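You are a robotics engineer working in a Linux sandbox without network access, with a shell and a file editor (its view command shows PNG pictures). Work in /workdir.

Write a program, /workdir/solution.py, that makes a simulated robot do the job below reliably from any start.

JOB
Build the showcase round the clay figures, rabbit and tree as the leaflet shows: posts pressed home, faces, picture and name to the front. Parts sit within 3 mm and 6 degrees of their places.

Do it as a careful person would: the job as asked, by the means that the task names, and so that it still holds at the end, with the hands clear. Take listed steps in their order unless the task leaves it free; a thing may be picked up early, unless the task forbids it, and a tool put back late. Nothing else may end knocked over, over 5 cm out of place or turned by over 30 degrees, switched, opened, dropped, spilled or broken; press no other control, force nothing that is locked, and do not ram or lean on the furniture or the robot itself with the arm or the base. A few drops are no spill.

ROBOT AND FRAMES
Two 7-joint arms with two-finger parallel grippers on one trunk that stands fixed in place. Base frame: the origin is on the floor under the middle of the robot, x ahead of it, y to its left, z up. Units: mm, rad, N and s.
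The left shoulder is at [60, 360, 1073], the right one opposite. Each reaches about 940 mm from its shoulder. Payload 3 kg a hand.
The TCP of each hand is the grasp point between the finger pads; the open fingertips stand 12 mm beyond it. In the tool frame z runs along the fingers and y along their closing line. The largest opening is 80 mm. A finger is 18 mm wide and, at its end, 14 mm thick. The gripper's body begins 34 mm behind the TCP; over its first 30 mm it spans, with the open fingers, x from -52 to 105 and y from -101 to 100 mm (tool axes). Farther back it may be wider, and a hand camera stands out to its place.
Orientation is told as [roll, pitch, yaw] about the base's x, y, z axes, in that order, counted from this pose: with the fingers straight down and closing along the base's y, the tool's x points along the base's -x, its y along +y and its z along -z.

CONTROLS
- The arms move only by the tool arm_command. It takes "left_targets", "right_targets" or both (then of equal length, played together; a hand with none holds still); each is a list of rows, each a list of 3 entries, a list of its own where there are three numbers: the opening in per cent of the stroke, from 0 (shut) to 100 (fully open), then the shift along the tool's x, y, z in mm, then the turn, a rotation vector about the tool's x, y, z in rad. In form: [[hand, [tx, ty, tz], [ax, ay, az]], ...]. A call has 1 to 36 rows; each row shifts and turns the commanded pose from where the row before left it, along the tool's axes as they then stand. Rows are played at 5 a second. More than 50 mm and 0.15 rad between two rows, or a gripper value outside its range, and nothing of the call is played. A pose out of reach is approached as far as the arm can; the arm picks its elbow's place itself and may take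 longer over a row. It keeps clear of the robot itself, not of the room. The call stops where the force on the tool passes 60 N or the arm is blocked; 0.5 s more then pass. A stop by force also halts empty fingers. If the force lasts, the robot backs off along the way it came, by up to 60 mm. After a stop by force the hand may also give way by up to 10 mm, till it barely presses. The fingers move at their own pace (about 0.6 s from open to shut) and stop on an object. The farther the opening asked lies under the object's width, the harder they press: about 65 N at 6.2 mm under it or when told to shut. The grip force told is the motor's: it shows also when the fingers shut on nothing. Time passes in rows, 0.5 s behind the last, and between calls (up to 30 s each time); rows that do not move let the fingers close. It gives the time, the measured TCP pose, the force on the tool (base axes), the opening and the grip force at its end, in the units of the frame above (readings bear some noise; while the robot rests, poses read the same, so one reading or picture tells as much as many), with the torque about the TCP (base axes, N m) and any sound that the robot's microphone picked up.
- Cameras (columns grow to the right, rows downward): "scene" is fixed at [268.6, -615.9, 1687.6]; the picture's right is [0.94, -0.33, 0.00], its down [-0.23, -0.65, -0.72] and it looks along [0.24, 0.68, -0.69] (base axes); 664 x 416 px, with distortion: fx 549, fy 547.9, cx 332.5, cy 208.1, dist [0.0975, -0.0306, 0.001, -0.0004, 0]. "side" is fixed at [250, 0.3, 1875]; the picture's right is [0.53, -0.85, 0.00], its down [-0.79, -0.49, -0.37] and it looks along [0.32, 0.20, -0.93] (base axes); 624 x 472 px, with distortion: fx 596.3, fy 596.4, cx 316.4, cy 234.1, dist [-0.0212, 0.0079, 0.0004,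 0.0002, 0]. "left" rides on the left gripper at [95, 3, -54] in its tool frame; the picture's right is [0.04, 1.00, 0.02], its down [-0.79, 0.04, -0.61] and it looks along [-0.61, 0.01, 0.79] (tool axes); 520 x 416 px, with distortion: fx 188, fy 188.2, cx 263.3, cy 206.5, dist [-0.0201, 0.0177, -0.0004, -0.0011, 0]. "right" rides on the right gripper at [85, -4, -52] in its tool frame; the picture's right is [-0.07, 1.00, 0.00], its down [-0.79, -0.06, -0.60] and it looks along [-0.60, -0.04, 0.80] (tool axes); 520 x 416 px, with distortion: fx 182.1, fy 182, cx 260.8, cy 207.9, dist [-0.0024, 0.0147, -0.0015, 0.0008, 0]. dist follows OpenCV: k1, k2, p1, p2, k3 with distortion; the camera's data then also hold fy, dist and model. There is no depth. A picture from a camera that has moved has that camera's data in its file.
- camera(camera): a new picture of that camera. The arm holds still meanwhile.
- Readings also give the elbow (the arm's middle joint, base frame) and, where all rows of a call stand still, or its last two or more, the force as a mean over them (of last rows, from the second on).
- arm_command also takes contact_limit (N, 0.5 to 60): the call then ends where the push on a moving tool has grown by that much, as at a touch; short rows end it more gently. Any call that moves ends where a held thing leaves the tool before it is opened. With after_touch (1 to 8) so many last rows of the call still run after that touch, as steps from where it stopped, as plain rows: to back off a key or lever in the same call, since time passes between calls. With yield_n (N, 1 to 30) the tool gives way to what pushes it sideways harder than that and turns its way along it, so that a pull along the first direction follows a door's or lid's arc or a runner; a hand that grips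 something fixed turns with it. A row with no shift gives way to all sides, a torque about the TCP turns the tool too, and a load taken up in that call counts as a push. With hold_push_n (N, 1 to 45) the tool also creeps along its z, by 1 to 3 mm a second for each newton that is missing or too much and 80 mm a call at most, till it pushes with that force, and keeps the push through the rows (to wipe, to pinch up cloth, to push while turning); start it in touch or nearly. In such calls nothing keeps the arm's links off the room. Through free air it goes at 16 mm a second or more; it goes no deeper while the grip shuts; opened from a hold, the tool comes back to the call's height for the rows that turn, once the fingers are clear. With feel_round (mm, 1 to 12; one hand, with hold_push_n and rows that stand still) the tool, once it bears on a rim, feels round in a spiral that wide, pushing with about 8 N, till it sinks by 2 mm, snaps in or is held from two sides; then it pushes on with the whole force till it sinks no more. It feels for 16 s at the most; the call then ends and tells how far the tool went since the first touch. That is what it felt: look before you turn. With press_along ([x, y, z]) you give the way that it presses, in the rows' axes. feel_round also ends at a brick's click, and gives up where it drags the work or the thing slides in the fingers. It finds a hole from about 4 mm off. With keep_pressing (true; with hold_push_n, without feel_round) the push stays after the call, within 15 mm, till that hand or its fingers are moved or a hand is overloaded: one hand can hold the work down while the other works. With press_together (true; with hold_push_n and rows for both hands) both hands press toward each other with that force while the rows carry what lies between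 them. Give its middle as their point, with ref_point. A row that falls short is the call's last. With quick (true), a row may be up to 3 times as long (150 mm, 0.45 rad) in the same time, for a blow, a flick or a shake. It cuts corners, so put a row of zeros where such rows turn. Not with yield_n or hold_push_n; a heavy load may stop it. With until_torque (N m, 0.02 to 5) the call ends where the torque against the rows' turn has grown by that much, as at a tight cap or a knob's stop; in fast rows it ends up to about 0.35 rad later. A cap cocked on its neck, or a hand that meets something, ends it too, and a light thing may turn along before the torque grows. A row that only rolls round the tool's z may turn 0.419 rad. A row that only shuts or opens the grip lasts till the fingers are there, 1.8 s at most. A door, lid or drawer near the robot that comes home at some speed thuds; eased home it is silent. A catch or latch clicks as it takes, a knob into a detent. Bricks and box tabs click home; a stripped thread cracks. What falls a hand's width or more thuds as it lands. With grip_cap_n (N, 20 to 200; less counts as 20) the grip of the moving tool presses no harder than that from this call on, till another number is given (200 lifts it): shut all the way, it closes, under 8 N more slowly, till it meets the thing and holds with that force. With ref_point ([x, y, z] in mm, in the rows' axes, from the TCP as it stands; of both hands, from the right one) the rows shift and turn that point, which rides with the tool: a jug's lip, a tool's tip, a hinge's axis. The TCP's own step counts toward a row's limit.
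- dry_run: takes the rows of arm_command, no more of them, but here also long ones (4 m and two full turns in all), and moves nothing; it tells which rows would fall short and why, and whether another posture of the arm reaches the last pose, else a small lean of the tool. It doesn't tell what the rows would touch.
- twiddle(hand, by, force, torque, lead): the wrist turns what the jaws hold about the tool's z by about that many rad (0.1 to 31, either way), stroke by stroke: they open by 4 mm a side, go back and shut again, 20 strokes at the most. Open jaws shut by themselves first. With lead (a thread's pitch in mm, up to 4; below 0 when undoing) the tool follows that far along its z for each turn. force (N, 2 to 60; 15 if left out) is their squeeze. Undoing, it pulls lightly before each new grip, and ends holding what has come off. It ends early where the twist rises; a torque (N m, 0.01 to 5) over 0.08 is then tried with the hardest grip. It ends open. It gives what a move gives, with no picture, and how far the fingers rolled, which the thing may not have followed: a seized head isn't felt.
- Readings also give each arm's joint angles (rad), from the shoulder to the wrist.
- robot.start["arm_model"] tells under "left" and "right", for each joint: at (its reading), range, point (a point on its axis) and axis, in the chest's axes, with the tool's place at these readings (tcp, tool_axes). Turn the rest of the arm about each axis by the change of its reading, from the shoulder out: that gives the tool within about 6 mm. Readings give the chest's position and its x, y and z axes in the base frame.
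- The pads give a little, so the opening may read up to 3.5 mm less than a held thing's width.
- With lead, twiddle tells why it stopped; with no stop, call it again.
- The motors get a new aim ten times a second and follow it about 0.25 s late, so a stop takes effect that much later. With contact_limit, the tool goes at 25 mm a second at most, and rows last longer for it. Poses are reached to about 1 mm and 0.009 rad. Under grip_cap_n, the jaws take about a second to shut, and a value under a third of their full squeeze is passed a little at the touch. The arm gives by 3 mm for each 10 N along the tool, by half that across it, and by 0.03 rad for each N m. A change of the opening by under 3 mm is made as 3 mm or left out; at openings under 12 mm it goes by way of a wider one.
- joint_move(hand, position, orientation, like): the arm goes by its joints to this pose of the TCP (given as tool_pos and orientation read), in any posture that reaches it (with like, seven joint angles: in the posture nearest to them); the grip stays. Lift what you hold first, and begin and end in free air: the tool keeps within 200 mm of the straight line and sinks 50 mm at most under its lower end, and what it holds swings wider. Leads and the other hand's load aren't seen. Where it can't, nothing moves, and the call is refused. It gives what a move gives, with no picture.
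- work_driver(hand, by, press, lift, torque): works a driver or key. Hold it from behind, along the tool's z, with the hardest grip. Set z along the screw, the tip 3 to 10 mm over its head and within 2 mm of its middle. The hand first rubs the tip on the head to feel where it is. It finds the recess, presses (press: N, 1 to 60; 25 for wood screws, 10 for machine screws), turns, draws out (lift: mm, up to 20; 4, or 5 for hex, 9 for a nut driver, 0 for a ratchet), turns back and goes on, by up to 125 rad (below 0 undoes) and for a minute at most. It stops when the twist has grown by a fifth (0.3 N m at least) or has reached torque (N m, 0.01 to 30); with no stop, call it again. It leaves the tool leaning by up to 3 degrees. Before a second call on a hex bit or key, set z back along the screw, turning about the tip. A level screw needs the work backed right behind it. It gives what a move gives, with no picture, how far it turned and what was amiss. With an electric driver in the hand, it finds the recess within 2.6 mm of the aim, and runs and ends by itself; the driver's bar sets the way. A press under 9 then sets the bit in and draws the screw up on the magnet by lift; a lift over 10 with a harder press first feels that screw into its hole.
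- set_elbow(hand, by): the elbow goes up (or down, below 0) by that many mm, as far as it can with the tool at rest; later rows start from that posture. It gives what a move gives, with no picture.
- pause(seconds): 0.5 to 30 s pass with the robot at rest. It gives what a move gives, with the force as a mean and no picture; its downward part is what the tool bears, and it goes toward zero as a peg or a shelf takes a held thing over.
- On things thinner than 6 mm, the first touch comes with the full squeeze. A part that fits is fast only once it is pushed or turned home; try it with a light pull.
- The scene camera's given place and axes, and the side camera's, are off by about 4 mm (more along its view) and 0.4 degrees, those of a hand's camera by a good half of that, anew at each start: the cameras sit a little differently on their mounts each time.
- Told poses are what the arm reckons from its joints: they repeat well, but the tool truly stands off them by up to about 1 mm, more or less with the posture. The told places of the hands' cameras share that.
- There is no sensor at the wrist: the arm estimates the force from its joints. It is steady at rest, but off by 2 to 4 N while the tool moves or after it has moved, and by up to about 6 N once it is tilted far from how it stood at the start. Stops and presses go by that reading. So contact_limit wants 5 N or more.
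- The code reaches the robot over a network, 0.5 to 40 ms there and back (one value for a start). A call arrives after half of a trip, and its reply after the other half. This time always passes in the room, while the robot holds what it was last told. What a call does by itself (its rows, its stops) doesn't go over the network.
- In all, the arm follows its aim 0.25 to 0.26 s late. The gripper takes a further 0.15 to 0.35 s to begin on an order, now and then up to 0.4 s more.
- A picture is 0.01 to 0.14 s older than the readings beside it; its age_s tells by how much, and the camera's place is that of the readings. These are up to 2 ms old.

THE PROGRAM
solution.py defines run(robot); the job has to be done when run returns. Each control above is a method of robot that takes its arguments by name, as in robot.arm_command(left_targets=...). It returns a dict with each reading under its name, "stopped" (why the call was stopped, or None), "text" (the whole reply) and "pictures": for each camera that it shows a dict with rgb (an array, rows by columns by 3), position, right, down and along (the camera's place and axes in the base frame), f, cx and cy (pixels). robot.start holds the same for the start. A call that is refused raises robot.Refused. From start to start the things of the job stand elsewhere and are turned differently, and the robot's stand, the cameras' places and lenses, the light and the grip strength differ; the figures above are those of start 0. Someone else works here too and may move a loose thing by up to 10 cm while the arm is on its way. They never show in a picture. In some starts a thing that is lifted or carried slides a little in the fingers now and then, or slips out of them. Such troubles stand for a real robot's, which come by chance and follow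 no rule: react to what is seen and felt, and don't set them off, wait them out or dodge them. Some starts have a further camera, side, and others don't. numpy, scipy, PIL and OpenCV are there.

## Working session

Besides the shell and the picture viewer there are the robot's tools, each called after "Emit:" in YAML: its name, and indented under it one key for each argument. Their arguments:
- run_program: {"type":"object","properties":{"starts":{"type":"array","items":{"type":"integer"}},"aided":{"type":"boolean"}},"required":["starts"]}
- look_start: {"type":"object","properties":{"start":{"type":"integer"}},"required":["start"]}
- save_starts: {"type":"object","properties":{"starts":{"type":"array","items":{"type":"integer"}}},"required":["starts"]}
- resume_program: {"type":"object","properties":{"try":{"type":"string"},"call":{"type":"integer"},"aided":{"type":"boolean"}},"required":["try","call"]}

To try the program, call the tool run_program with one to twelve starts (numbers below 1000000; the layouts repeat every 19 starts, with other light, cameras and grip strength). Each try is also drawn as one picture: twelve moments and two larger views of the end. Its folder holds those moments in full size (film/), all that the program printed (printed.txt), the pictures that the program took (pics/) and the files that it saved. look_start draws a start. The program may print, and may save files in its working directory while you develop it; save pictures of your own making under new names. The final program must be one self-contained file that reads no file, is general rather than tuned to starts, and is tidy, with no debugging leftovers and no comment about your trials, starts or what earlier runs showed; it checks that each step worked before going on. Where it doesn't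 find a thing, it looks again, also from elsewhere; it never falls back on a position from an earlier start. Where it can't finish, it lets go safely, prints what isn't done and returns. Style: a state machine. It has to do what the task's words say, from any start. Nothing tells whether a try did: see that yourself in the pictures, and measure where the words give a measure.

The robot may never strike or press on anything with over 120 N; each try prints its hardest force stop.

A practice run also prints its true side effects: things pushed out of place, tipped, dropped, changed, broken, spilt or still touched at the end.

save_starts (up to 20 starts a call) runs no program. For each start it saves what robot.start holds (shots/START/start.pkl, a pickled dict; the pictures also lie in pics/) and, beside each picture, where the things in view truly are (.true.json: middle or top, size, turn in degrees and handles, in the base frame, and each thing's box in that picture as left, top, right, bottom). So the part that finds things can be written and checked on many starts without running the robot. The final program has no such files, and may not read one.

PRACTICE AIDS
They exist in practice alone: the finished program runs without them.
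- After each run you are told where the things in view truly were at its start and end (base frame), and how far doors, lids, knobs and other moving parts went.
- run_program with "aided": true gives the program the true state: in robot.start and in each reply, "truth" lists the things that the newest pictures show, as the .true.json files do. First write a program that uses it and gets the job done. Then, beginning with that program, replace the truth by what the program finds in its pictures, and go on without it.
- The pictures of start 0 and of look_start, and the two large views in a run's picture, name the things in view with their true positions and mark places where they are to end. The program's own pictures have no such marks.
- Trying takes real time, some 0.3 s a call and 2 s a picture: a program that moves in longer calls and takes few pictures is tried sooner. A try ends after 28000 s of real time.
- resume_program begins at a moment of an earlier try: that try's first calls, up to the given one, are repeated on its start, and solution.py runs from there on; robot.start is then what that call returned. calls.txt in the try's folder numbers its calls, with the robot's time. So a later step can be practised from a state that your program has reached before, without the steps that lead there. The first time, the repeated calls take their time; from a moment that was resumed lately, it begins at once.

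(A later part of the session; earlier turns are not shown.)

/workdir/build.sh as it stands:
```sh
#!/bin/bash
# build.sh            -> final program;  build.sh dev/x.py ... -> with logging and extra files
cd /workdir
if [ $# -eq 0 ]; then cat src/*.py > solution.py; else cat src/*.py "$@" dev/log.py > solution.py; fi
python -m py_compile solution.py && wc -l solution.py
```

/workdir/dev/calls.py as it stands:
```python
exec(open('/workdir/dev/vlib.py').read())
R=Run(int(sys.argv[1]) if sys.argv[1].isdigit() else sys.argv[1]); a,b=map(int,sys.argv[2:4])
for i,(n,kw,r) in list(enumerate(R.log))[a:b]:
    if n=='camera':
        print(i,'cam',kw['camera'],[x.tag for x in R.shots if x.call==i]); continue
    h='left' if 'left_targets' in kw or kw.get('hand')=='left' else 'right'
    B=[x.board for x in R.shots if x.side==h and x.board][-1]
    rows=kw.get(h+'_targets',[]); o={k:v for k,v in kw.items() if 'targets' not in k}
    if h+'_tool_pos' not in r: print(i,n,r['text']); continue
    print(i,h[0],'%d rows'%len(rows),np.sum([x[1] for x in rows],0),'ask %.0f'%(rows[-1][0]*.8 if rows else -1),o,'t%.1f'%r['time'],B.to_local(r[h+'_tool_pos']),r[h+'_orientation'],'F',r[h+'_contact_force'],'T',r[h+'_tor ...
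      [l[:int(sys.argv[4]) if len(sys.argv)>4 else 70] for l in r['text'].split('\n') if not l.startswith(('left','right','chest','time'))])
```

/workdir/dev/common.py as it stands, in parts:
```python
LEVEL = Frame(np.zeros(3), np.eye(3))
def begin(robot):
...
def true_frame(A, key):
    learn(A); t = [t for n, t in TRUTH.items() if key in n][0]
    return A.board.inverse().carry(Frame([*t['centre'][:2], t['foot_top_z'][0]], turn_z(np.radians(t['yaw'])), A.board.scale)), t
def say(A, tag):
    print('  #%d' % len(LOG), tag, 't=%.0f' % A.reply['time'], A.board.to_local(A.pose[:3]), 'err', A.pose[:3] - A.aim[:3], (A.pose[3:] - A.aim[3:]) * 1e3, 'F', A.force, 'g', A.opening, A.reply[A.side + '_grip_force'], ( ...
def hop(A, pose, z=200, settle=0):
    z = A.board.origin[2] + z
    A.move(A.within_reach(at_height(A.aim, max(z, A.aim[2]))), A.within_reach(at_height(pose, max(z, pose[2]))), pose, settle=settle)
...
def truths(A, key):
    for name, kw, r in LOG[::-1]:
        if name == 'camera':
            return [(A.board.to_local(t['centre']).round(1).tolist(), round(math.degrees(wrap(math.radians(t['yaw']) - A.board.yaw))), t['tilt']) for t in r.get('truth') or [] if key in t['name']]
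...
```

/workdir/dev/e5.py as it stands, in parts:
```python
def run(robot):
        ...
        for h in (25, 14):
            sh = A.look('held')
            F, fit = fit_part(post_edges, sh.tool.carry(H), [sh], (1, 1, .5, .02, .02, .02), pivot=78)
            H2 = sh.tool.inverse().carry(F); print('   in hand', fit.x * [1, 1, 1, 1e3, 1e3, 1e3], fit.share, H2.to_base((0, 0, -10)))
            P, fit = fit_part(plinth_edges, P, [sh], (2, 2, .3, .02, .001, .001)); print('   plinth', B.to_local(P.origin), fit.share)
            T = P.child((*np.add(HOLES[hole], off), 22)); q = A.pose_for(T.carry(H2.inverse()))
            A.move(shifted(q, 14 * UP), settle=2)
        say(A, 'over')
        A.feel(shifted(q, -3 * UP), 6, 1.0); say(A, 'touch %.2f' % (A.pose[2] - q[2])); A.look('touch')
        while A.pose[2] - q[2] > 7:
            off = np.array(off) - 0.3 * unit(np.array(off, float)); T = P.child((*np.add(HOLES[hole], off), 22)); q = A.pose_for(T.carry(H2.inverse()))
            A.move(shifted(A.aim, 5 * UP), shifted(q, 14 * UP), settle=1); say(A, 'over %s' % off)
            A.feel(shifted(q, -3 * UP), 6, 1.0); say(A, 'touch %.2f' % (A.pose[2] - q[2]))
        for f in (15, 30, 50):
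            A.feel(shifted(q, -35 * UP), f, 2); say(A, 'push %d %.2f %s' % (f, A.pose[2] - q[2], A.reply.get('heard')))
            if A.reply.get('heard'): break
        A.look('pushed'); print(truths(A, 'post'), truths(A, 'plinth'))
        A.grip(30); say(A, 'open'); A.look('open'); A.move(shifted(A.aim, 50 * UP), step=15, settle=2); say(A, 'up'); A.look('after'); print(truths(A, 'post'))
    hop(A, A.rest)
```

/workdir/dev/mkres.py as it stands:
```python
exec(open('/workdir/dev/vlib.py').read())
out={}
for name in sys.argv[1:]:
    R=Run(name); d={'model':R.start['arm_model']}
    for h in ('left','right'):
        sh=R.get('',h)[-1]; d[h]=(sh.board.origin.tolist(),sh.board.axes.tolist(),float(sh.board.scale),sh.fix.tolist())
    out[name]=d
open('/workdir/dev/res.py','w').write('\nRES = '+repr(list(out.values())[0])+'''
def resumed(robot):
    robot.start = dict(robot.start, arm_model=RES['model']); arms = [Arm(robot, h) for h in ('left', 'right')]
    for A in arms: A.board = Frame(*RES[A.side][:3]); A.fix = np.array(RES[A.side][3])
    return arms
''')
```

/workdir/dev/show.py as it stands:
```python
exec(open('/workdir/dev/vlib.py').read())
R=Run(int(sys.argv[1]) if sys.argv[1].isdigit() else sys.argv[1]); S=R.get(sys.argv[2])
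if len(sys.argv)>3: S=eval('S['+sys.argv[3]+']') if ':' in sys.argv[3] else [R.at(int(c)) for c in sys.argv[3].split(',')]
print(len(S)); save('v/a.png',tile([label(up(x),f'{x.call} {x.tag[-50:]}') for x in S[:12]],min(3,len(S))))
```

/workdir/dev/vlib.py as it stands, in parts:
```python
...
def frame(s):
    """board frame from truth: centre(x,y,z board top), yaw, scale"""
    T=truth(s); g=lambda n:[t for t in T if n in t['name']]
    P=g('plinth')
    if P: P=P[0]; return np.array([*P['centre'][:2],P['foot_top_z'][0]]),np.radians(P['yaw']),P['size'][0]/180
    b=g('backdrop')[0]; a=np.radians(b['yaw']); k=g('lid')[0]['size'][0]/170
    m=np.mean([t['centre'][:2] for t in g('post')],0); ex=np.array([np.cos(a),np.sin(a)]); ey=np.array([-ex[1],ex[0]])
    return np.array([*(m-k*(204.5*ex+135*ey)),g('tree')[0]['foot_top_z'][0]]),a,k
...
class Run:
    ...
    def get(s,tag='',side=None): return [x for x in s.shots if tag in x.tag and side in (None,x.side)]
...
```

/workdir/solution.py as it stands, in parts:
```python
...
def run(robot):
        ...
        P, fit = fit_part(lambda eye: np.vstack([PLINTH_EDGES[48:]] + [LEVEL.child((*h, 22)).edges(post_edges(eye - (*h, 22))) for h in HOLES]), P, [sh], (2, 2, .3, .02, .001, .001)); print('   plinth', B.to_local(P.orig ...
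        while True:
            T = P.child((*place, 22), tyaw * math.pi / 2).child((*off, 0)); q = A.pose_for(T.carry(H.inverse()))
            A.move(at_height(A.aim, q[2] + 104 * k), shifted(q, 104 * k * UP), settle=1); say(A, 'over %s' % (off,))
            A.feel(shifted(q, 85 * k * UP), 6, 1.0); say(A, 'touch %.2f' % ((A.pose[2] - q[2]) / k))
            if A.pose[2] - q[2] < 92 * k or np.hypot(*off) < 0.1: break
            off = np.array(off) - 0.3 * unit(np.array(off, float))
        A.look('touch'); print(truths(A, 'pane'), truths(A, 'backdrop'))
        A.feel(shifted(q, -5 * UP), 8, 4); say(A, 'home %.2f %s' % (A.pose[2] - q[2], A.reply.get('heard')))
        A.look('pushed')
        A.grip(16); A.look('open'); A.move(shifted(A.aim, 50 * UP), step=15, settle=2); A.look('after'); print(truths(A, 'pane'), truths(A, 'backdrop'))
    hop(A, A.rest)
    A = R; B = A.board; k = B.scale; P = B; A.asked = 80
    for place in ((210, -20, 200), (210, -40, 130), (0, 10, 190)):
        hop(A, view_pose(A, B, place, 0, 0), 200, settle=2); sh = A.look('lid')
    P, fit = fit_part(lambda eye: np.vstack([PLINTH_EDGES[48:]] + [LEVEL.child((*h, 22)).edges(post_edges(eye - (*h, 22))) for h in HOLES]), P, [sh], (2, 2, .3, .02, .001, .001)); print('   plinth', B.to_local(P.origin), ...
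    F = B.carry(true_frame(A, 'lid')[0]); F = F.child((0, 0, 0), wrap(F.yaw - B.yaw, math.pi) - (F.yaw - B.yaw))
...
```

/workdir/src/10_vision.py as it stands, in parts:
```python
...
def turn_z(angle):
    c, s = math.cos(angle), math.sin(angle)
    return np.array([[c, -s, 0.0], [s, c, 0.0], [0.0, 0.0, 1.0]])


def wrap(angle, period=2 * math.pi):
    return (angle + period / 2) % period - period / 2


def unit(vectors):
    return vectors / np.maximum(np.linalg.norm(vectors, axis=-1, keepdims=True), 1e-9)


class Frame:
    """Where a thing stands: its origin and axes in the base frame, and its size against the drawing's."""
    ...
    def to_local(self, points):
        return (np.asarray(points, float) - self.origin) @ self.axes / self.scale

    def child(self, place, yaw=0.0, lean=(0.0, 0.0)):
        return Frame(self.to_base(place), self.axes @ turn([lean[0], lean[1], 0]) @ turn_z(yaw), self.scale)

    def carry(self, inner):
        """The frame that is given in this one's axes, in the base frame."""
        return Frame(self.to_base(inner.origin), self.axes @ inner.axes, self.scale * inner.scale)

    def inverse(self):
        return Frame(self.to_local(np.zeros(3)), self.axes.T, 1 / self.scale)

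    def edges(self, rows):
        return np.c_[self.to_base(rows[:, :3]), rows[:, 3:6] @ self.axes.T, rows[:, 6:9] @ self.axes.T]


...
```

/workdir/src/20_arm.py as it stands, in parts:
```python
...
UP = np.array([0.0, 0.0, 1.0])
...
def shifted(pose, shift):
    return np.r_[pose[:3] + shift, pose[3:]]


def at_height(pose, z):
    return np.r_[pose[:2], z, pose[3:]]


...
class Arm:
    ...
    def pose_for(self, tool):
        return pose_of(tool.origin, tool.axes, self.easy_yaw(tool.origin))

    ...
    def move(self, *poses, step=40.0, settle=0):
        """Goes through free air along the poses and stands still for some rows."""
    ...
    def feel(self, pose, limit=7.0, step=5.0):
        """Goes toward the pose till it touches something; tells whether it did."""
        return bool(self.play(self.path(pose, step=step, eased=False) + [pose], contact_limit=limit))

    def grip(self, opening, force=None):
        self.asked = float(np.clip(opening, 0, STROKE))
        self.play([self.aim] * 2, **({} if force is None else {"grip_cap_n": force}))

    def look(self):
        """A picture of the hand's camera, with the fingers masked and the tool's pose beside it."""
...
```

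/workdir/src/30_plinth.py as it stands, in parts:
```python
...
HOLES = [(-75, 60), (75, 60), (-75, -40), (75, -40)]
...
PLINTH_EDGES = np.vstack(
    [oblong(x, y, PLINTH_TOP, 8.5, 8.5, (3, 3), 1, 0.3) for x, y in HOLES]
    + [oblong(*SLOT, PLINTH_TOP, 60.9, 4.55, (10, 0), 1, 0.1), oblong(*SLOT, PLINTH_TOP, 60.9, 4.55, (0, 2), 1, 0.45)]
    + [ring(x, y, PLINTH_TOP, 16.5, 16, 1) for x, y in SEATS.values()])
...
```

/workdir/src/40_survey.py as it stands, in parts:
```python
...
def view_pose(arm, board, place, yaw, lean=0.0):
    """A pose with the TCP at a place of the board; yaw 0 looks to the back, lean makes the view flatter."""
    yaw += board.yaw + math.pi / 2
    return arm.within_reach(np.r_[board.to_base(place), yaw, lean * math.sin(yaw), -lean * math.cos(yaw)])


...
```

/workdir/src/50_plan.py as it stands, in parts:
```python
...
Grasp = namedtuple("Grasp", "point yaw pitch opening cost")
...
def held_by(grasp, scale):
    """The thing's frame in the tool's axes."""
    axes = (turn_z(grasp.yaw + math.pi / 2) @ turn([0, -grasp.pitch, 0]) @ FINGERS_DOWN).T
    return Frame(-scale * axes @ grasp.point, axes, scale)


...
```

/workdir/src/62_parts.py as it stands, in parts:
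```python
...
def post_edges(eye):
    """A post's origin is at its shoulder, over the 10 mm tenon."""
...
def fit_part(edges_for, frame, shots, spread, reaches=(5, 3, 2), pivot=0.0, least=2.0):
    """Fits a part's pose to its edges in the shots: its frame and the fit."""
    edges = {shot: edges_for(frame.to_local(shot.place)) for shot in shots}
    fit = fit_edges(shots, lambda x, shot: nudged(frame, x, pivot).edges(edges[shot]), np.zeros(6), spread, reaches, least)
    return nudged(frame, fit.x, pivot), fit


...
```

```bash
cd /workdir && rm dev/mkres.py && cat > dev/e6.py <<'E'


def case_edges(eye): return np.vstack([PLINTH_EDGES[48:]] + [LEVEL.child((*h, 22)).edges(post_edges(eye - (*h, 22))) for h in HOLES])
def posts(A):
    B = A.board; k = B.scale; S = []
    for place, yaw in (((170, 90, 160), 0), ((230, 100, 160), 0.5)):
        hop(A, view_pose(A, B, place, yaw), 180, settle=2); S.append(A.look('posts'))
    P = B
    for i, (x, hole) in enumerate(zip((135, 181, 227, 273), (0, 2, 1, 3))):
        F, fit = fit_part(post_edges, B.child((x, 135, 14)), S, (2, 2, 1, .1, .01, .01), pivot=50)
        F = Frame(F.origin, turn_z(F.yaw), k)
        H = held_by(Grasp((0, 0, 78), 0, 0, 0, 0), k)
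        p = A.pose_for(F.carry(H.inverse())); A.asked = 28
        hop(A, shifted(p, 45 * UP), 180); A.feel(p); A.grip(0, 200); A.feel(shifted(A.aim, 20 * UP), 30)
        T = P.child((*HOLES[hole], 22)); q = A.pose_for(T.carry(H.inverse()))
        hop(A, shifted(q, 20 * UP), 240, settle=2)
        sh = A.look('post held')
        F, fit = fit_part(post_edges, sh.tool.carry(H), [sh], (1, 1, .5, .02, .02, .02), pivot=78)
        H2 = sh.tool.inverse().carry(F)
        P, fit = fit_part(plinth_edges, P, [sh], (2, 2, .3, .02, .001, .001))
        T = P.child((*HOLES[hole], 22)); q = A.pose_for(T.carry(H2.inverse()))
        A.move(shifted(q, 14 * UP), settle=2)
        A.feel(shifted(q, -3 * UP), 6, 2.0); say(A, 'touch %.2f' % (A.pose[2] - q[2]))
        for f in (15, 30, 50):
            A.feel(shifted(q, -35 * UP), f, 2); say(A, 'push %d %.2f %s' % (f, A.pose[2] - q[2], A.reply.get('heard')))
            if A.reply.get('heard'): break
        A.grip(30); A.move(shifted(A.aim, 50 * UP), step=15)
    hop(A, A.rest)
def panes(A):
    B = A.board; k = B.scale; P = B
    for place, yaw, lean in (((-195, 0, 150), 0, 0), ((-195, -10, 125), 0, 0.5), ((-195, 100, 135), 0, 0.2)):
        hop(A, view_pose(A, B, place, yaw, lean), 180, settle=2); A.look('rack')
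    for y, w, place, tyaw, off in ((135, 140, (0, 60), 0, (0, 1.8)), (45, 90, (-75, 10), 1, (2.4, 0)), (0, 90, (75, 10), 1, (0, 0)), (90, 140, (0, -40), 0, (0, -1.8))):
        A.asked = 80
        hop(A, view_pose(A, B, (-195, y + 10, 130), 0, 0), 180, settle=2); A.look('pane front')
        F = B.child((-195, y, 3)); H = held_by(Grasp((0, 0, 90), -math.pi / 2, 0, 0, 0), k)
        p = A.pose_for(F.carry(H.inverse())); A.asked = 30
        hop(A, shifted(p, 35 * UP), 140, settle=2); A.look('pane hover')
        A.feel(p); A.move(p, settle=2); A.look('pane at'); A.grip(0, 200); say(A, 'gripped'); A.look('pane gripped')
        A.feel(shifted(A.aim, 20 * UP), 30)
        T = P.child((*place, 22), tyaw * math.pi / 2); q = A.pose_for(T.carry(H.inverse()))
        hop(A, shifted(q, 115 * k * UP), 250, settle=2); sh = A.look('pane held')
        P, fit = fit_part(case_edges, P, [sh], (2, 2, .3, .02, .001, .001)); print('   plinth', B.to_local(P.origin), fit.share, truths(A, 'plinth'))
        while True:
            T = P.child((*place, 22), tyaw * math.pi / 2).child((*off, 0)); q = A.pose_for(T.carry(H.inverse()))
            A.move(at_height(A.aim, q[2] + 104 * k), shifted(q, 104 * k * UP), settle=1); say(A, 'over %s' % (off,))
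            A.feel(shifted(q, 85 * k * UP), 6, 1.0); say(A, 'touch %.2f' % ((A.pose[2] - q[2]) / k))
            if A.pose[2] - q[2] < 90 * k or np.hypot(*off) < 0.1: break
            A.look('pane stuck'); print(truths(A, 'pane'), truths(A, 'backdrop'))
            off = np.array(off) - 0.3 * unit(np.array(off, float))
        A.look('pane touch'); print(truths(A, 'pane'), truths(A, 'backdrop'))
        A.feel(shifted(q, -5 * UP), 8, 4); say(A, 'home %.2f %s' % (A.pose[2] - q[2], A.reply.get('heard')))
        A.look('pane pushed')
        A.grip(16); A.look('pane open'); A.move(shifted(A.aim, 50 * UP), step=15, settle=2); A.look('pane after'); print(truths(A, 'pane'), truths(A, 'backdrop'))
    hop(A, A.rest)
def lid(A):
    B = A.board; k = B.scale; P = B; A.asked = 80
    for place in ((210, -20, 200), (210, -40, 130), (0, 10, 190)):
        hop(A, view_pose(A, B, place, 0, 0), 200, settle=2); sh = A.look('lid view')
    P, fit = fit_part(case_edges, P, [sh], (2, 2, .3, .02, .001, .001)); print('   plinth', B.to_local(P.origin), fit.share, truths(A, 'plinth'))
    F = true_frame(A, 'lid')[0]; F = B.child((*F.origin[:2], 10), wrap(F.yaw, math.pi))
    H = held_by(Grasp((0, 0, 22), 0, 0, 0, 0), k); p = A.pose_for(F.carry(H.inverse())); A.asked = 40
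    hop(A, shifted(p, 60 * UP), 200, settle=2); A.look('lid hover'); say(A, 'hover')
    A.feel(p); A.look('lid at'); A.grip(0, 200); say(A, 'gripped'); A.look('lid gripped'); A.feel(shifted(A.aim, 20 * UP), 30); A.look('lid lifted'); print(truths(A, 'lid'))
    T = P.child((0, 10, 122)); q = A.pose_for(T.carry(H.inverse()))
    hop(A, shifted(q, 20 * UP), 200, settle=2); A.look('lid held'); print(truths(A, 'lid')); off = (3, 0)
    while True:
        q = A.pose_for(T.child((*off, 0)).carry(H.inverse()))
        A.move(at_height(A.aim, q[2] + 12), shifted(q, 12 * UP), settle=1); say(A, 'over %s' % (off,))
        A.feel(shifted(q, -6 * UP), 6, 1.0); say(A, 'touch %.2f %s' % ((A.pose[2] - q[2]) / k, A.reply.get('heard'))); A.look('lid touch'); print(truths(A, 'lid'))
        if A.pose[2] - q[2] < 3 or np.hypot(*off) < 0.1: break
        off = np.array(off) - 0.5 * unit(np.array(off, float))
    A.feel(shifted(q, -20 * UP), 15, 2); say(A, 'push %.2f %s' % ((A.pose[2] - q[2]) / k, A.reply.get('heard')))
    A.grip(40); A.move(shifted(A.aim, 50 * UP), step=15, settle=2); A.look('lid after'); print(truths(A, 'lid'), truths(A, 'plinth'))
    return P
def plate(A, P):
    B = A.board; k = B.scale; A.asked = 80
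    for place, yaw in (((205, 75, 120), 0), ((215, 75, 70), 0), ((205, 75, 100), 1.57), ((215, 65, 100), 2.6)):
        hop(A, view_pose(A, B, place, yaw, 0), 190, settle=2); sh = A.look('plate view')
    F = B.child((205, 75, 3)); H = held_by(Grasp((0, 0, 25), math.pi / 2, 0, 0, 0), k); p = A.pose_for(F.carry(H.inverse())); A.asked = 20
    hop(A, shifted(p, 100 * UP), 190, settle=2); A.look('plate hover')
    hop(A, A.rest)
def run(robot):
    L, R = begin(robot); L.move(at_height(L.aim, L.rest[2]), L.rest)
    posts(R); panes(L); plate(R, lid(R))
E
./build.sh dev/common.py dev/e6.py
```

```text
1020 solution.py
```

Emit:
run_program:
  starts: [15,10]
  aided: true

```text
start 15: the program ran to its end; ended at 378 s after 211 calls; force stops 0; side effects: none; picture: runs/012_start15/film.png
truly, at the start (base frame, mm): pink clay figure middle [508.0, 121.0, 785.0], turned 100.0 degrees; purple clay figure middle [675.0, -19.0, 785.0], turned 125.0 degrees; green clay tree middle [519.0, 51.0, 787.0], turned -171.0 degrees; white clay rabbit middle [519.0, 181.0, 770.0], turned 150.0 degrees; painted blue backdrop middle [713.0, 92.0, 798.0], turned -93.0 degrees; wide clear pane middle [667.0, 94.0, 798.0], turned -93.0 degrees; narrow clear pane middle [621.0, 97.0, 798.0], turned -93.0 degrees; narrow clear pane middle [575.0, 99.0, 798.0], turned -93.0 degrees; showcase lid middle [533.0, -305.0, 768.0], turned -80.0 degrees; gold name plate middle [627.0, -314.0, 761.0], turned 87.0 degrees; grooved corner post middle [692.0, -245.0, 809.0], turned -91.0 degrees; grooved corner post middle [689.0, -292.0, 809.0], turned -1.0 degrees; grooved corner post middle [687.0, -339.0, 809.0], turned 87.0 degrees; grooved corner post middle [684.0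, -386.0, 809.0], turned 87.0 degrees; apple doll arm middle [698.0, 308.0, 754.0], turned -93.0 degrees; red hat flower middle [771.0, 253.0, 750.0], turned -93.0 degrees
truly, at the end (base frame, mm): pink clay figure middle [508.0, 121.0, 785.0], turned 100.0 degrees; purple clay figure middle [675.0, -19.0, 785.0], turned 125.0 degrees; green clay tree middle [519.0, 51.0, 787.0], turned -171.0 degrees; white clay rabbit middle [519.0, 181.0, 770.0], turned 150.0 degrees; painted blue backdrop middle [623.0, -104.0, 817.0], turned -94.0 degrees; wide clear pane middle [521.0, -98.0, 817.0], turned -94.0 degrees; narrow clear pane middle [578.0, -24.0, 817.0], turned -3.0 degrees; narrow clear pane middle [568.0, -178.0, 817.0], turned -4.0 degrees; showcase lid middle [572.0, -102.0, 882.0], turned -94.0 degrees; gold name plate middle [627.0, -314.0, 761.0], turned 87.0 degrees; grooved corner post middle [628.0, -28.0, 817.0], turned -94.0 degrees; grooved corner post middle [526.0, -21.0, 817.0], turned -4.0 degrees; grooved corner post middle [618.0, -181.0, 817.0], turned 86.0 degrees; grooved corner post middle [516.0, -175.0, 817.0], turned 87.0 degrees
=268 [ 75.    10.62 196.12] err [-0.23 -0.16 -1.16] [-3.26 -0.49  2.19] F [ 2.1 -1.6 -2. ] g 3.1 23.8 
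[([-194.3, 94.2, 52.5], 0, 5), ([-75.5, 12.2, 71.1], 90, 0), ([75.3, 10.2, 155.3], 90, 0)] [([0.3, 61.2, 71.2], 0, 0)]
  #147 home 0.09 None t=273 [ 74.98  11.6  112.34] err [ 0.77 -0.16  0.  ] [-3.26 -0.49  2.19] F [ 0.1 -0.1  1.5] g 3.1 24.5 stopped in row 24
[([-194.3, 94.2, 52.5], 0, 5), ([-75.5, 12.2, 71.1], 90, 0), ([75.3, 11.2, 71.2], 90, 0)] [([0.3, 61.2, 71.2], 0, 0)]
  #160 gripped t=289 [-194.86   90.3    93.16] err [ 0.21 -0.08  0.12] [-1.65 -0.21  2.08] F [ 0.2 -1.2  0.1] g 3.1 23.8 
   plinth [-0.59  1.21  0.29] 0.7809278350515464 [([-0.5, 0.4, 11.5], 0, 0)]
  #165 over (0, -1.8) t=296 [ -0.29 -40.27 216.42] err [ 0.24 -0.32  0.1 ] [ 0.42 -0.4   2.36] F [ 2.1  0.5 -0.9] g 3.1 23.9 
  #166 touch 84.00 t=301 [ -0.88 -40.1  196.28] err [ 0.55  0.14 -1.02] [-2.41  1.15 -1.73] F [ 0.8 -2.1 -0.4] g 3.1 24.6 
[([-0.4, -39.7, 155.2], 0, 0), ([-75.5, 12.2, 71.1], 90, 0), ([75.3, 11.2, 71.2], 90, 0)] [([0.3, 61.2, 71.2], 0, 0)]
  #168 home -0.17 None t=306 [ -0.46 -39.79 112.11] err [ 0.85 -0.26  0.  ] [-2.4  -0.73  0.38] F [ 1.5 -1.3  0.6] g 3.1 23.9 stopped in row 23
[([-0.4, -39.7, 71.1], 0, 0), ([-75.5, 12.2, 71.1], 90, 0), ([75.4, 10.3, 71.2], 90, 0)] [([0.3, 61.2, 71.2], 0, 0)]
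   plinth [-0.67  0.82  0.15] 0.7283653846153846 [([-0.8, 0.3, 11.3], 0, 0)]
  #182 hover t=328 [202.15 -17.1   90.64] err [-0.06 -0.21 -0.01] [ 0.33 -0.34  1.67] F [0.4 0.6 1.1] g 40.1 0.2 
  #185 gripped t=332 [201.85 -16.95  31.89] err [ 0.11  0.   -0.11] [ 0.47 -0.48  2.39] F [-1.   0.7  1.4] g 21.4 23.8 
[([201.9, -18.0, 41.7], 13, 0)]
[([-1.3, 10.1, 154.0], 0, 0)]
  #191 over (3, 0) t=339 [  2.65  10.88 155.8 ] err [ 0.03 -0.21 -0.06] [ 0.6   1.26 -1.21] F [0.7 0.2 0.4] g 21.4 23.6 
  #192 touch 5.10 None t=342 [  1.08  10.89 149.25] err [0.14 1.35 0.01] [ 1.7   2.46 -1.46] F [ 0.2  1.9 -0.1] g 21.4 23.8 stopped in row 11
[([0.6, 10.2, 140.4], 0, 2)]
  #194 over [2.5 0. ] t=343 [  2.47  10.48 156.09] err [-0.27 -0.43  0.15] [ 0.6   1.26 -1.21] F [ 0.  -0.3  0.7] g 21.4 23.5 
  #195 touch 1.97 None t=346 [  1.19  10.7  146.12] err [-0.03  0.77  0.01] [-1.26 -4.32  0.85] F [-0.7  0.5  0.3] g 21.4 24.2 stopped in row 13
[([1.6, 10.2, 137.4], 0, 2)]
  #197 push 0.02 None t=348 [  1.28  10.8  144.17] err [0.06 0.66 0.  ] [-1.25 -2.3   0.71] F [ 0.8 -0.2  2.2] g 21.4 24.1 stopped in row 7 
[([1.6, 10.2, 134.5], -1, 0)] [([0.2, 0.3, 11.3], -1, 0)]
cpu 8 calls 211 shots 75

start 10: the program ran to its end; ended at 369 s after 210 calls; force stops 0; side effects: none; picture: runs/012_start10/film.png
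truly, at the start (base frame, mm): pink clay figure middle [672.0, 56.0, 796.0], turned 91.0 degrees; purple clay figure middle [494.0, 266.0, 796.0], turned 16.0 degrees; green clay tree middle [473.0, 129.0, 798.0], turned 73.0 degrees; white clay rabbit middle [498.0, 185.0, 781.0], turned 118.0 degrees; painted blue backdrop middle [686.0, 199.0, 808.0], turned -91.0 degrees; wide clear pane middle [641.0, 200.0, 808.0], turned -91.0 degrees; narrow clear pane middle [596.0, 200.0, 808.0], turned -91.0 degrees; narrow clear pane middle [551.0, 201.0, 808.0], turned -91.0 degrees; showcase lid middle [514.0, -203.0, 779.0], turned -115.0 degrees; gold name plate middle [619.0, -199.0, 772.0], turned 89.0 degrees; grooved corner post middle [679.0, -130.0, 819.0], turned -176.0 degrees; grooved corner post middle [679.0, -176.0, 819.0], turned 89.0 degrees; grooved corner post middle [678.0, -222.0, 819.0], turned -87.0 degrees; grooved corner post middle [678.0, -268.0, 819.0], turned 89.0 degrees; oblong showcase plinth middle [546.0, 6.0, 767.0], turned -91.0 degrees; showcase work board middle [576.0, 1.0, 758.0], turned -91.0 degrees
truly, at the end (base frame, mm): pink clay figure middle [672.0, 56.0, 796.0], turned 91.0 degrees; purple clay figure middle [494.0, 266.0, 796.0], turned 16.0 degrees; green clay tree middle [473.0, 129.0, 798.0], turned 73.0 degrees; white clay rabbit middle [498.0, 185.0, 781.0], turned 118.0 degrees; painted blue backdrop middle [607.0, 5.0, 827.0], turned -91.0 degrees; wide clear pane middle [506.0, 7.0, 827.0], turned -91.0 degrees; narrow clear pane middle [560.0, 80.0, 827.0], turned -1.0 degrees; narrow clear pane middle [555.0, -69.0, 827.0], turned -1.0 degrees; showcase lid middle [557.0, 5.0, 890.0], turned -91.0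 degrees; gold name plate middle [619.0, -199.0, 772.0], turned 89.0 degrees; grooved corner post middle [609.0, 79.0, 827.0], turned 179.0 degrees; grooved corner post middle [679.0, -176.0, 819.0], turned 89.0 degrees; grooved corner post middle [605.0, -70.0, 827.0], turned -91.0 degrees; grooved corner post middle [505.0, -68.0, 827.0], turned 89.0 degrees; apple doll arm middle [666.0, 421.0, 766.0], turned -91.0 degrees; pink doll bodice middle [679.0, 498.0, 769.0], turned -91.0 degrees
.32] err [ 0.74 -0.48  0.  ] [ 3.51  4.3  -1.74] F [1.3 1.6 1.4] g 3.1 45.2 stopped in row 24
[([-195.8, 94.5, 51.7], 0, 5), ([-75.1, 13.2, 70.9], 90, 0), ([74.9, 9.7, 70.9], 90, 0)] [([0.8, 61.3, 70.9], 0, 0)]
  #156 gripped t=279 [-194.75   90.15   93.96] err [ 0.1  -0.17  0.63] [0.92 1.09 1.54] F [ 0.7 -0.4  0.2] g 3.1 44.9 
   plinth [-0.81  1.01  0.28] 0.711340206185567 [([-0.5, 0.9, 10.5], 0, 0)]
  #161 over (0, -1.8) t=286 [ -0.66 -40.86 216.37] err [-0.07 -0.49  0.07] [-0.98  3.14  1.57] F [ 2.  -0.6 -1.1] g 3.1 45.2 
  #162 touch 84.87 t=290 [ -1.06 -40.47 197.15] err [ 0.31 -0.3  -0.12] [ 1.59  2.4  -1.7 ] F [ 2.4 -0.9  1. ] g 3.1 44.8 
[([-1.1, -40.4, 154.5], 0, 0), ([-75.1, 13.2, 70.9], 90, 0), ([74.9, 9.7, 70.9], 90, 0)] [([0.8, 61.3, 70.9], 0, 0)]
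  #164 home 1.02 None t=296 [ -0.02 -39.97 113.3 ] err [ 0.81 -1.3   0.  ] [1.59 2.44 0.3 ] F [2.3 0.2 2. ] g 3.1 45.4 stopped in row 24
[([-1.1, -40.4, 70.9], 0, 0), ([-75.1, 13.2, 70.9], 90, 0), ([74.9, 9.7, 70.9], 90, 0)] [([0.8, 61.3, 70.9], 0, 0)]
   plinth [-0.59  0.63 -0.07] 0.6314655172413793 [([-0.9, 0.8, 11.2], 0, 0)]
  #178 hover t=316 [209.97 -29.89  92.5 ] err [0.14 0.28 0.16] [ 0.23 -1.18  0.57] F [0.5 0.3 0.4] g 39.7 0.0 
  #181 gripped t=321 [210.06 -29.89  32.43] err [0.2  0.3  0.43] [ 0.33  0.13 -0.04] F [ 1.4 -0.1 -0.4] g 20.5 44.6 
[([210.4, -30.1, 42.3], -24, 0)]
[([0.0, 9.9, 154.8], -1, 0)]
  #187 over (3, 0) t=327 [  2.11  10.29 156.21] err [-0.2   0.31  0.16] [-0.23  1.38 -2.83] F [ 1.2  0.3 -0.7] g 20.5 44.9 
  #188 touch 7.66 None t=330 [  1.5   10.19 151.59] err [-0.33  0.94 -0.01] [-0.25 -0.48 -3.09] F [1.  1.4 1.3] g 20.5 44.7 stopped in row 8 
[([2.0, 9.9, 141.7], -1, 0)]
  #190 over [2.5 0. ] t=331 [  2.21  10.39 156.21] err [-0.14 -0.11  0.16] [-0.23 -0.02 -2.8 ] F [ 0.1  0.6 -1.7] g 20.5 45.0 
  #191 touch 7.26 None t=333 [  1.2   10.48 151.19] err [-0.06  0.88  0.  ] [-0.25 -0.03 -3.12] F [1.5 2.4 0.4] g 20.5 44.4 stopped in row 8 
[([1.0, 9.9, 141.7], -1, 0)]
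  #193 over [2. 0.] t=334 [  1.7   10.79 155.51] err [ 0.13 -0.11 -0.33] [-0.23 -1.28  3.53] F [1.8 2.1 0.2] g 20.5 44.8 
  #194 touch 0.93 None t=337 [  0.29  11.08 144.86] err [ 0.46  1.26 -0.  ] [-0.29  0.38  4.41] F [1.9 4.9 0.8] g 20.5 45.0 stopped in row 15
[([1.0, 10.9, 135.7], 0, 0)]
  #196 push 0.73 None t=339 [  0.38  11.48 144.66] err [ 0.86  1.16 -0.  ] [-0.29  2.36  3.37] F [2.  4.5 0.9] g 20.5 45.3 stopped in row 6 
[([1.0, 10.9, 134.7], 0, 0)] [([0.1, 0.8, 11.2], 0, 0)]
cpu 8 calls 210 shots 74
```

```bash
cd /workdir && for s in 15 10; do grep -E "touch|push|over|home|plinth" runs/012_start$s/printed.txt | cut -c1-95 | head -36; done; python dev/calls.py 10 42 56 300
```

```text
  #40 touch 1.49 t=83 [-75.34  60.43 101.32] err [ 0.67  0.62 -0.  ] [ 2.09 -5.11 -1.28] F [-0.
  #41 push 15 0.19 snap t=85 [-75.35  60.53 100.05] err [ 0.78  0.62 -0.  ] [ 2.1  -3.12 -1.37]
  #51 touch 9.71 t=105 [-75.55 -39.53 108.98] err [ 0.51  0.37 -0.01] [ 0.96 -3.24  0.99] F [0.
  #52 push 15 1.61 snap t=107 [-75.08 -39.12 101.07] err [ 0.95 -0.12 -0.  ] [ 2.05 -0.19  4.87
  #62 touch 8.01 t=126 [ 74.28  59.91 107.6 ] err [ 0.1   0.44 -0.  ] [-1.71 -1.64  2.22] F [0.
  #63 push 15 0.21 snap t=128 [74.84 60.33 99.97] err [ 0.5  -0.16 -0.  ] [-3.78 -1.73  2.28] F
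  #73 touch 0.63 t=149 [ 74.53 -39.45 100.41] err [0.64 0.33 0.01] [ 2.34  1.38 -4.39] F [-0.4 
  #74 push 15 -0.67 snap t=150 [ 74.72 -39.34  99.13] err [0.74 0.13 0.  ] [ 2.32 -0.51 -2.29] 
   plinth [-0.08 -0.25 -0.02] 0.8634020618556701 [([0.6, -0.5, 11.5], 0, 0)]
  #96 over (0, 1.8) t=187 [ -0.69  61.71 215.83] err [ 0.15  0.42 -0.11] [ 1.39 -1.71  2.25] F 
  #97 touch 84.69 t=192 [ -0.45  61.13 196.67] err [-0.39  0.4  -0.32] [-0.02 -2.33  5.22] F [ 
  #99 home 0.53 None t=197 [  0.17  61.07 112.51] err [-0.49 -0.2   0.  ] [-0.01 -0.44  3.12] F
   plinth [0.21 0.74 0.04] 0.8737113402061856 [([0.5, 0.5, 11.5], 0, 0)]
  #117 over (2.4, 0) t=222 [-74.98  12.63 215.31] err [-0.23  0.11 -0.53] [1.91 2.54 2.78] F [-
  #118 touch 98.96 t=224 [-74.37  12.17 211.01] err [-0.75 -0.48 -0.  ] [ 2.13  1.54 -2.86] F [
  #120 over [2.1 0. ] t=226 [-74.39  12.56 216.29] err [-0.08 -0.32  0.17] [ 1.92  1.58 -2.78] 
  #121 touch 97.59 t=228 [-74.53  11.57 209.64] err [-1.1  -0.17 -0.01] [ 2.2   1.9  -1.19] F [
  #123 over [1.8 0. ] t=229 [-74.99  12.73 216.38] err [0.27 0.08 0.24] [ 1.92  1.58 -2.78] F [
  #124 touch 84.69 t=234 [-74.94  12.04 196.74] err [-0.31  0.12 -0.32] [2.74 2.44 0.03] F [-1.
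  #126 home -0.27 None t=239 [-75.31  12.22 111.79] err [-0.11  0.52  0.  ] [ 2.75  2.25 -3.97]
   plinth [-0.19  1.16  0.26] 0.7731958762886598 [([-0.5, 0.4, 11.5], 0, 0)]
  #144 over (0, 0) t=263 [ 74.29  10.88 215.87] err [ 0.05  0.38 -0.28] [-2.28 -0.34  1.53] F [
  #145 touch 83.86 t=268 [ 75.    10.62 196.12] err [-0.23 -0.16 -1.16] [-3.26 -0.49  2.19] F [
  #147 home 0.09 None t=273 [ 74.98  11.6  112.34] err [ 0.77 -0.16  0.  ] [-3.26 -0.49  2.19] 
   plinth [-0.59  1.21  0.29] 0.7809278350515464 [([-0.5, 0.4, 11.5], 0, 0)]
  #165 over (0, -1.8) t=296 [ -0.29 -40.27 216.42] err [ 0.24 -0.32  0.1 ] [ 0.42 -0.4   2.36] 
  #166 touch 84.00 t=301 [ -0.88 -40.1  196.28] err [ 0.55  0.14 -1.02] [-2.41  1.15 -1.73] F [
  #168 home -0.17 None t=306 [ -0.46 -39.79 112.11] err [ 0.85 -0.26  0.  ] [-2.4  -0.73  0.38]
   plinth [-0.67  0.82  0.15] 0.7283653846153846 [([-0.8, 0.3, 11.3], 0, 0)]
  #182 hover t=328 [202.15 -17.1   90.64] err [-0.06 -0.21 -0.01] [ 0.33 -0.34  1.67] F [0.4 0.
  #191 over (3, 0) t=339 [  2.65  10.88 155.8 ] err [ 0.03 -0.21 -0.06] [ 0.6   1.26 -1.21] F [
  #192 touch 5.10 None t=342 [  1.08  10.89 149.25] err [0.14 1.35 0.01] [ 1.7   2.46 -1.46] F 
  #194 over [2.5 0. ] t=343 [  2.47  10.48 156.09] err [-0.27 -0.43  0.15] [ 0.6   1.26 -1.21] 
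  #195 touch 1.97 None t=346 [  1.19  10.7  146.12] err [-0.03  0.77  0.01] [-1.26 -4.32  0.85]
  #197 push 0.02 None t=348 [  1.28  10.8  144.17] err [0.06 0.66 0.  ] [-1.25 -2.3   0.71] F [
  #40 touch 1.57 t=80 [-74.58  60.31 101.48] err [ 0.25 -0.64 -0.  ] [ 2.7  -0.38  1.52] F [0.7
  #41 push 15 0.37 snap t=82 [-74.88  60.41 100.27] err [ 0.34 -0.34  0.  ] [ 2.71 -0.4  -1.48]
  #51 touch -2.97 t=100 [-75.53 -39.55  96.86] err [0.33 0.22 0.03] [ 0.12 -2.68 -1.13] F [0.8 
  #52 push 15 -35.27 None t=104 [-75.73 -39.75  64.41] err [ 0.13  0.42 -0.27] [ 0.13 -0.68 -1.
  #53 push 30 -35.17 None t=105 [-75.73 -39.75  64.51] err [ 0.13  0.42 -0.17] [ 0.12 -2.68 -1.
  #54 push 50 -35.27 None t=106 [-75.73 -39.75  64.41] err [ 0.13  0.42 -0.27] [ 0.12 -2.68 -1.
  #64 touch 0.37 t=127 [ 75.01  59.79 100.26] err [-0.26  0.11  0.  ] [5.46 2.64 0.6 ] F [1.6 1
  #65 push 15 -0.73 snap t=129 [75.01 59.79 99.15] err [-0.26  0.11  0.  ] [ 6.46 -1.36 -1.38] 
  #75 touch 0.82 t=149 [ 74.76 -39.87 100.75] err [ 0.68 -0.17 -0.01] [ 3.49 -1.63  2.7 ] F [1.
  #76 push 15 -0.48 snap t=150 [ 74.56 -40.27  99.45] err [ 0.29  0.03 -0.  ] [3.5  0.34 0.68] 
   plinth [-0.   -0.07 -0.02] 0.6907216494845361 [([0.5, -0.1, 10.5], 0, 0)]
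  #98 over (0, 1.8) t=186 [  0.48  61.62 214.94] err [-0.09 -0.09 -0.72] [-1.8  -0.43 -1.23] F 
  #99 touch 84.64 t=191 [  0.49  61.12 196.62] err [-0.63 -0.13 -0.36] [-0.56 -0.57  0.24] F [ 
  #101 home 0.19 None t=196 [  0.33  61.1  112.17] err [-0.63  0.07  0.  ] [-2.56 -0.57  0.24] 
   plinth [-0.53  0.32 -0.08] 0.7345360824742269 [([-0.5, 0.9, 10.5], 0, 0)]
  #119 over (2.4, 0) t=221 [-75.31  13.01 215.72] err [-0.12 -0.12 -0.15] [1.65 1.66 1.53] F [ 
  #120 touch 85.16 t=225 [-75.6  12.6 197.1] err [-0.57  0.13  0.16] [2.36 2.39 3.19] F [ 1.  -
  #122 home 0.00 None t=230 [-74.77  13.2  111.94] err [ 0.03 -0.67  0.  ] [2.36 2.35 0.19] F [
   plinth [-0.16  0.91  0.09] 0.7545691906005222 [([-0.5, 0.9, 10.5], 0, 0)]
  #140 over (0, 0) t=253 [ 75.01  10.06 216.09] err [ 0.03 -0.06  0.01] [2.45 2.4  3.69] F [ 2.
  #141 touch 84.59 t=258 [ 74.81  10.76 196.67] err [ 0.74  0.12 -0.4 ] [3.5  3.43 5.28] F [2.1
  #143 home 0.24 None t=263 [ 75.45  10.75 112.32] err [ 0.74 -0.48  0.  ] [ 3.51  4.3  -1.74] 
   plinth [-0.81  1.01  0.28] 0.711340206185567 [([-0.5, 0.9, 10.5], 0, 0)]
  #161 over (0, -1.8) t=286 [ -0.66 -40.86 216.37] err [-0.07 -0.49  0.07] [-0.98  3.14  1.57] 
  #162 touch 84.87 t=290 [ -1.06 -40.47 197.15] err [ 0.31 -0.3  -0.12] [ 1.59  2.4  -1.7 ] F [
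  #164 home 1.02 None t=296 [ -0.02 -39.97 113.3 ] err [ 0.81 -1.3   0.  ] [1.59 2.44 0.3 ] F [
   plinth [-0.59  0.63 -0.07] 0.6314655172413793 [([-0.9, 0.8, 11.2], 0, 0)]
  #178 hover t=316 [209.97 -29.89  92.5 ] err [0.14 0.28 0.16] [ 0.23 -1.18  0.57] F [0.5 0.3 0
  #187 over (3, 0) t=327 [  2.11  10.29 156.21] err [-0.2   0.31  0.16] [-0.23  1.38 -2.83] F [
  #188 touch 7.66 None t=330 [  1.5   10.19 151.59] err [-0.33  0.94 -0.01] [-0.25 -0.48 -3.09]
  #190 over [2.5 0. ] t=331 [  2.21  10.39 156.21] err [-0.14 -0.11  0.16] [-0.23 -0.02 -2.8 ] 
  #191 touch 7.26 None t=333 [  1.2   10.48 151.19] err [-0.06  0.88  0.  ] [-0.25 -0.03 -3.12]
  #193 over [2. 0.] t=334 [  1.7   10.79 155.51] err [ 0.13 -0.11 -0.33] [-0.23 -1.28  3.53] F 
  #194 touch 0.93 None t=337 [  0.29  11.08 144.86] err [ 0.46  1.26 -0.  ] [-0.29  0.38  4.41]
  #196 push 0.73 None t=339 [  0.38  11.48 144.66] err [ 0.86  1.16 -0.  ] [-0.29  2.36  3.37] 
42 r 6 rows [  0.17  -0.08 -50.  ] ask 30 {} t84.6 [-74.88  60.71 150.2 ] [-0.003, 0.004, -0.007] F [0.3, -0.5, 0.1] T [-0.08, 0.11, -0.21] g 29.8 0.0 []
43 r 14 rows [ -74.85 -255.09   13.41] ask 28 {} t87.9 [181.81 134.66 137.21] [-0.002, 0.0, -0.019] F [1.5, -1.0, 0.1] T [-0.03, 0.31, 0.08] g 27.0 0.0 []
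44 r 11 rows [-0.13  0.2  45.05] ask 28 {'contact_limit': 7.0} t88.9 [181.9  135.36 134.  ] [-0.004, 0.0, -0.019] F [1.9, -0.5, -0.1] T [-0.09, 0.21, 0.01] g 27.0 0.1 ["stopped in row 3 (right hand): the force on the tool changed by as much as was asked; the commanded pose now lies on the row's line, as far along as the tool got"]
45 r 2 rows [0. 0. 0.] ask 0 {'grip_cap_n': 200} t90.2 [180.9  135.25 134.8 ] [-0.004, 0.0, -0.019] F [2.2, 0.1, 1.1] T [-0.17, 0.24, 0.02] g 0.0 34.1 []
46 r 5 rows [  0.    -0.01 -20.  ] ask 0 {'contact_limit': 30} t91.8 [181.91 134.76 153.28] [-0.004, 0.0, -0.019] F [1.6, 1.9, 0.1] T [-0.3, 0.25, 0.01] g 0.0 35.2 []
47 r 23 rows [175.07 254.77  33.89] ask 0 {} t96.8 [-75.33 -39.35 120.36] [0.004, 0.0, -0.012] F [2.0, 1.1, 2.4] T [-0.15, 0.21, 0.09] g 0.0 34.8 []
48 cam right ['post held']
49 r 3 rows [ 0.27 -0.08  6.17] ask 0 {} t98.0 [-75.33 -39.55 113.93] [-0.005, -0.002, -0.012] F [1.4, 2.3, 1.9] T [-0.25, 0.08, -0.05] g 0.0 34.8 []
50 r 10 rows [ 0.12  0.04 17.01] ask 0 {'contact_limit': 6} t100.5 [-75.53 -39.55  96.86] [-0.005, -0.002, -0.012] F [0.8, 0.5, 0.2] T [-0.12, -0.01, 0.08] g 0.0 34.6 []
51 r 17 rows [ 0.03  0.07 32.  ] ask 0 {'contact_limit': 15} t104.4 [-75.73 -39.75  64.41] [-0.003, -0.002, -0.012] F [2.2, 0.5, 1.5] T [-0.25, 0.24, 0.02] g 0.0 34.4 []
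52 r 2 rows [0. 0. 0.] ask 0 {'contact_limit': 30} t105.3 [-75.73 -39.75  64.51] [-0.005, -0.002, -0.012] F [2.3, 0.6, 1.7] T [-0.26, 0.25, 0.02] g 0.0 35.0 []
53 r 2 rows [0. 0. 0.] ask 0 {'contact_limit': 50} t106.2 [-75.73 -39.75  64.41] [-0.005, -0.002, -0.012] F [2.2, 0.8, 1.7] T [-0.29, 0.24, 0.03] g 0.0 34.4 []
54 r 2 rows [0. 0. 0.] ask 30 {} t107.5 [-75.73 -39.75  64.51] [-0.005, -0.002, -0.012] F [2.3, 0.7, 1.5] T [-0.28, 0.24, 0.02] g 30.1 0.1 []
55 r 6 rows [ -0.04  -0.12 -50.  ] ask 30 {} t109.2 [-75.32 -39.95 115.04] [-0.005, -0.002, -0.014] F [2.0, -1.8, -1.2] T [0.02, 0.19, -0.11] g 30.1 0.0 []
```

```bash
cd /workdir
python dev/show.py 15 'pane' 0:12
```

```text
12
```

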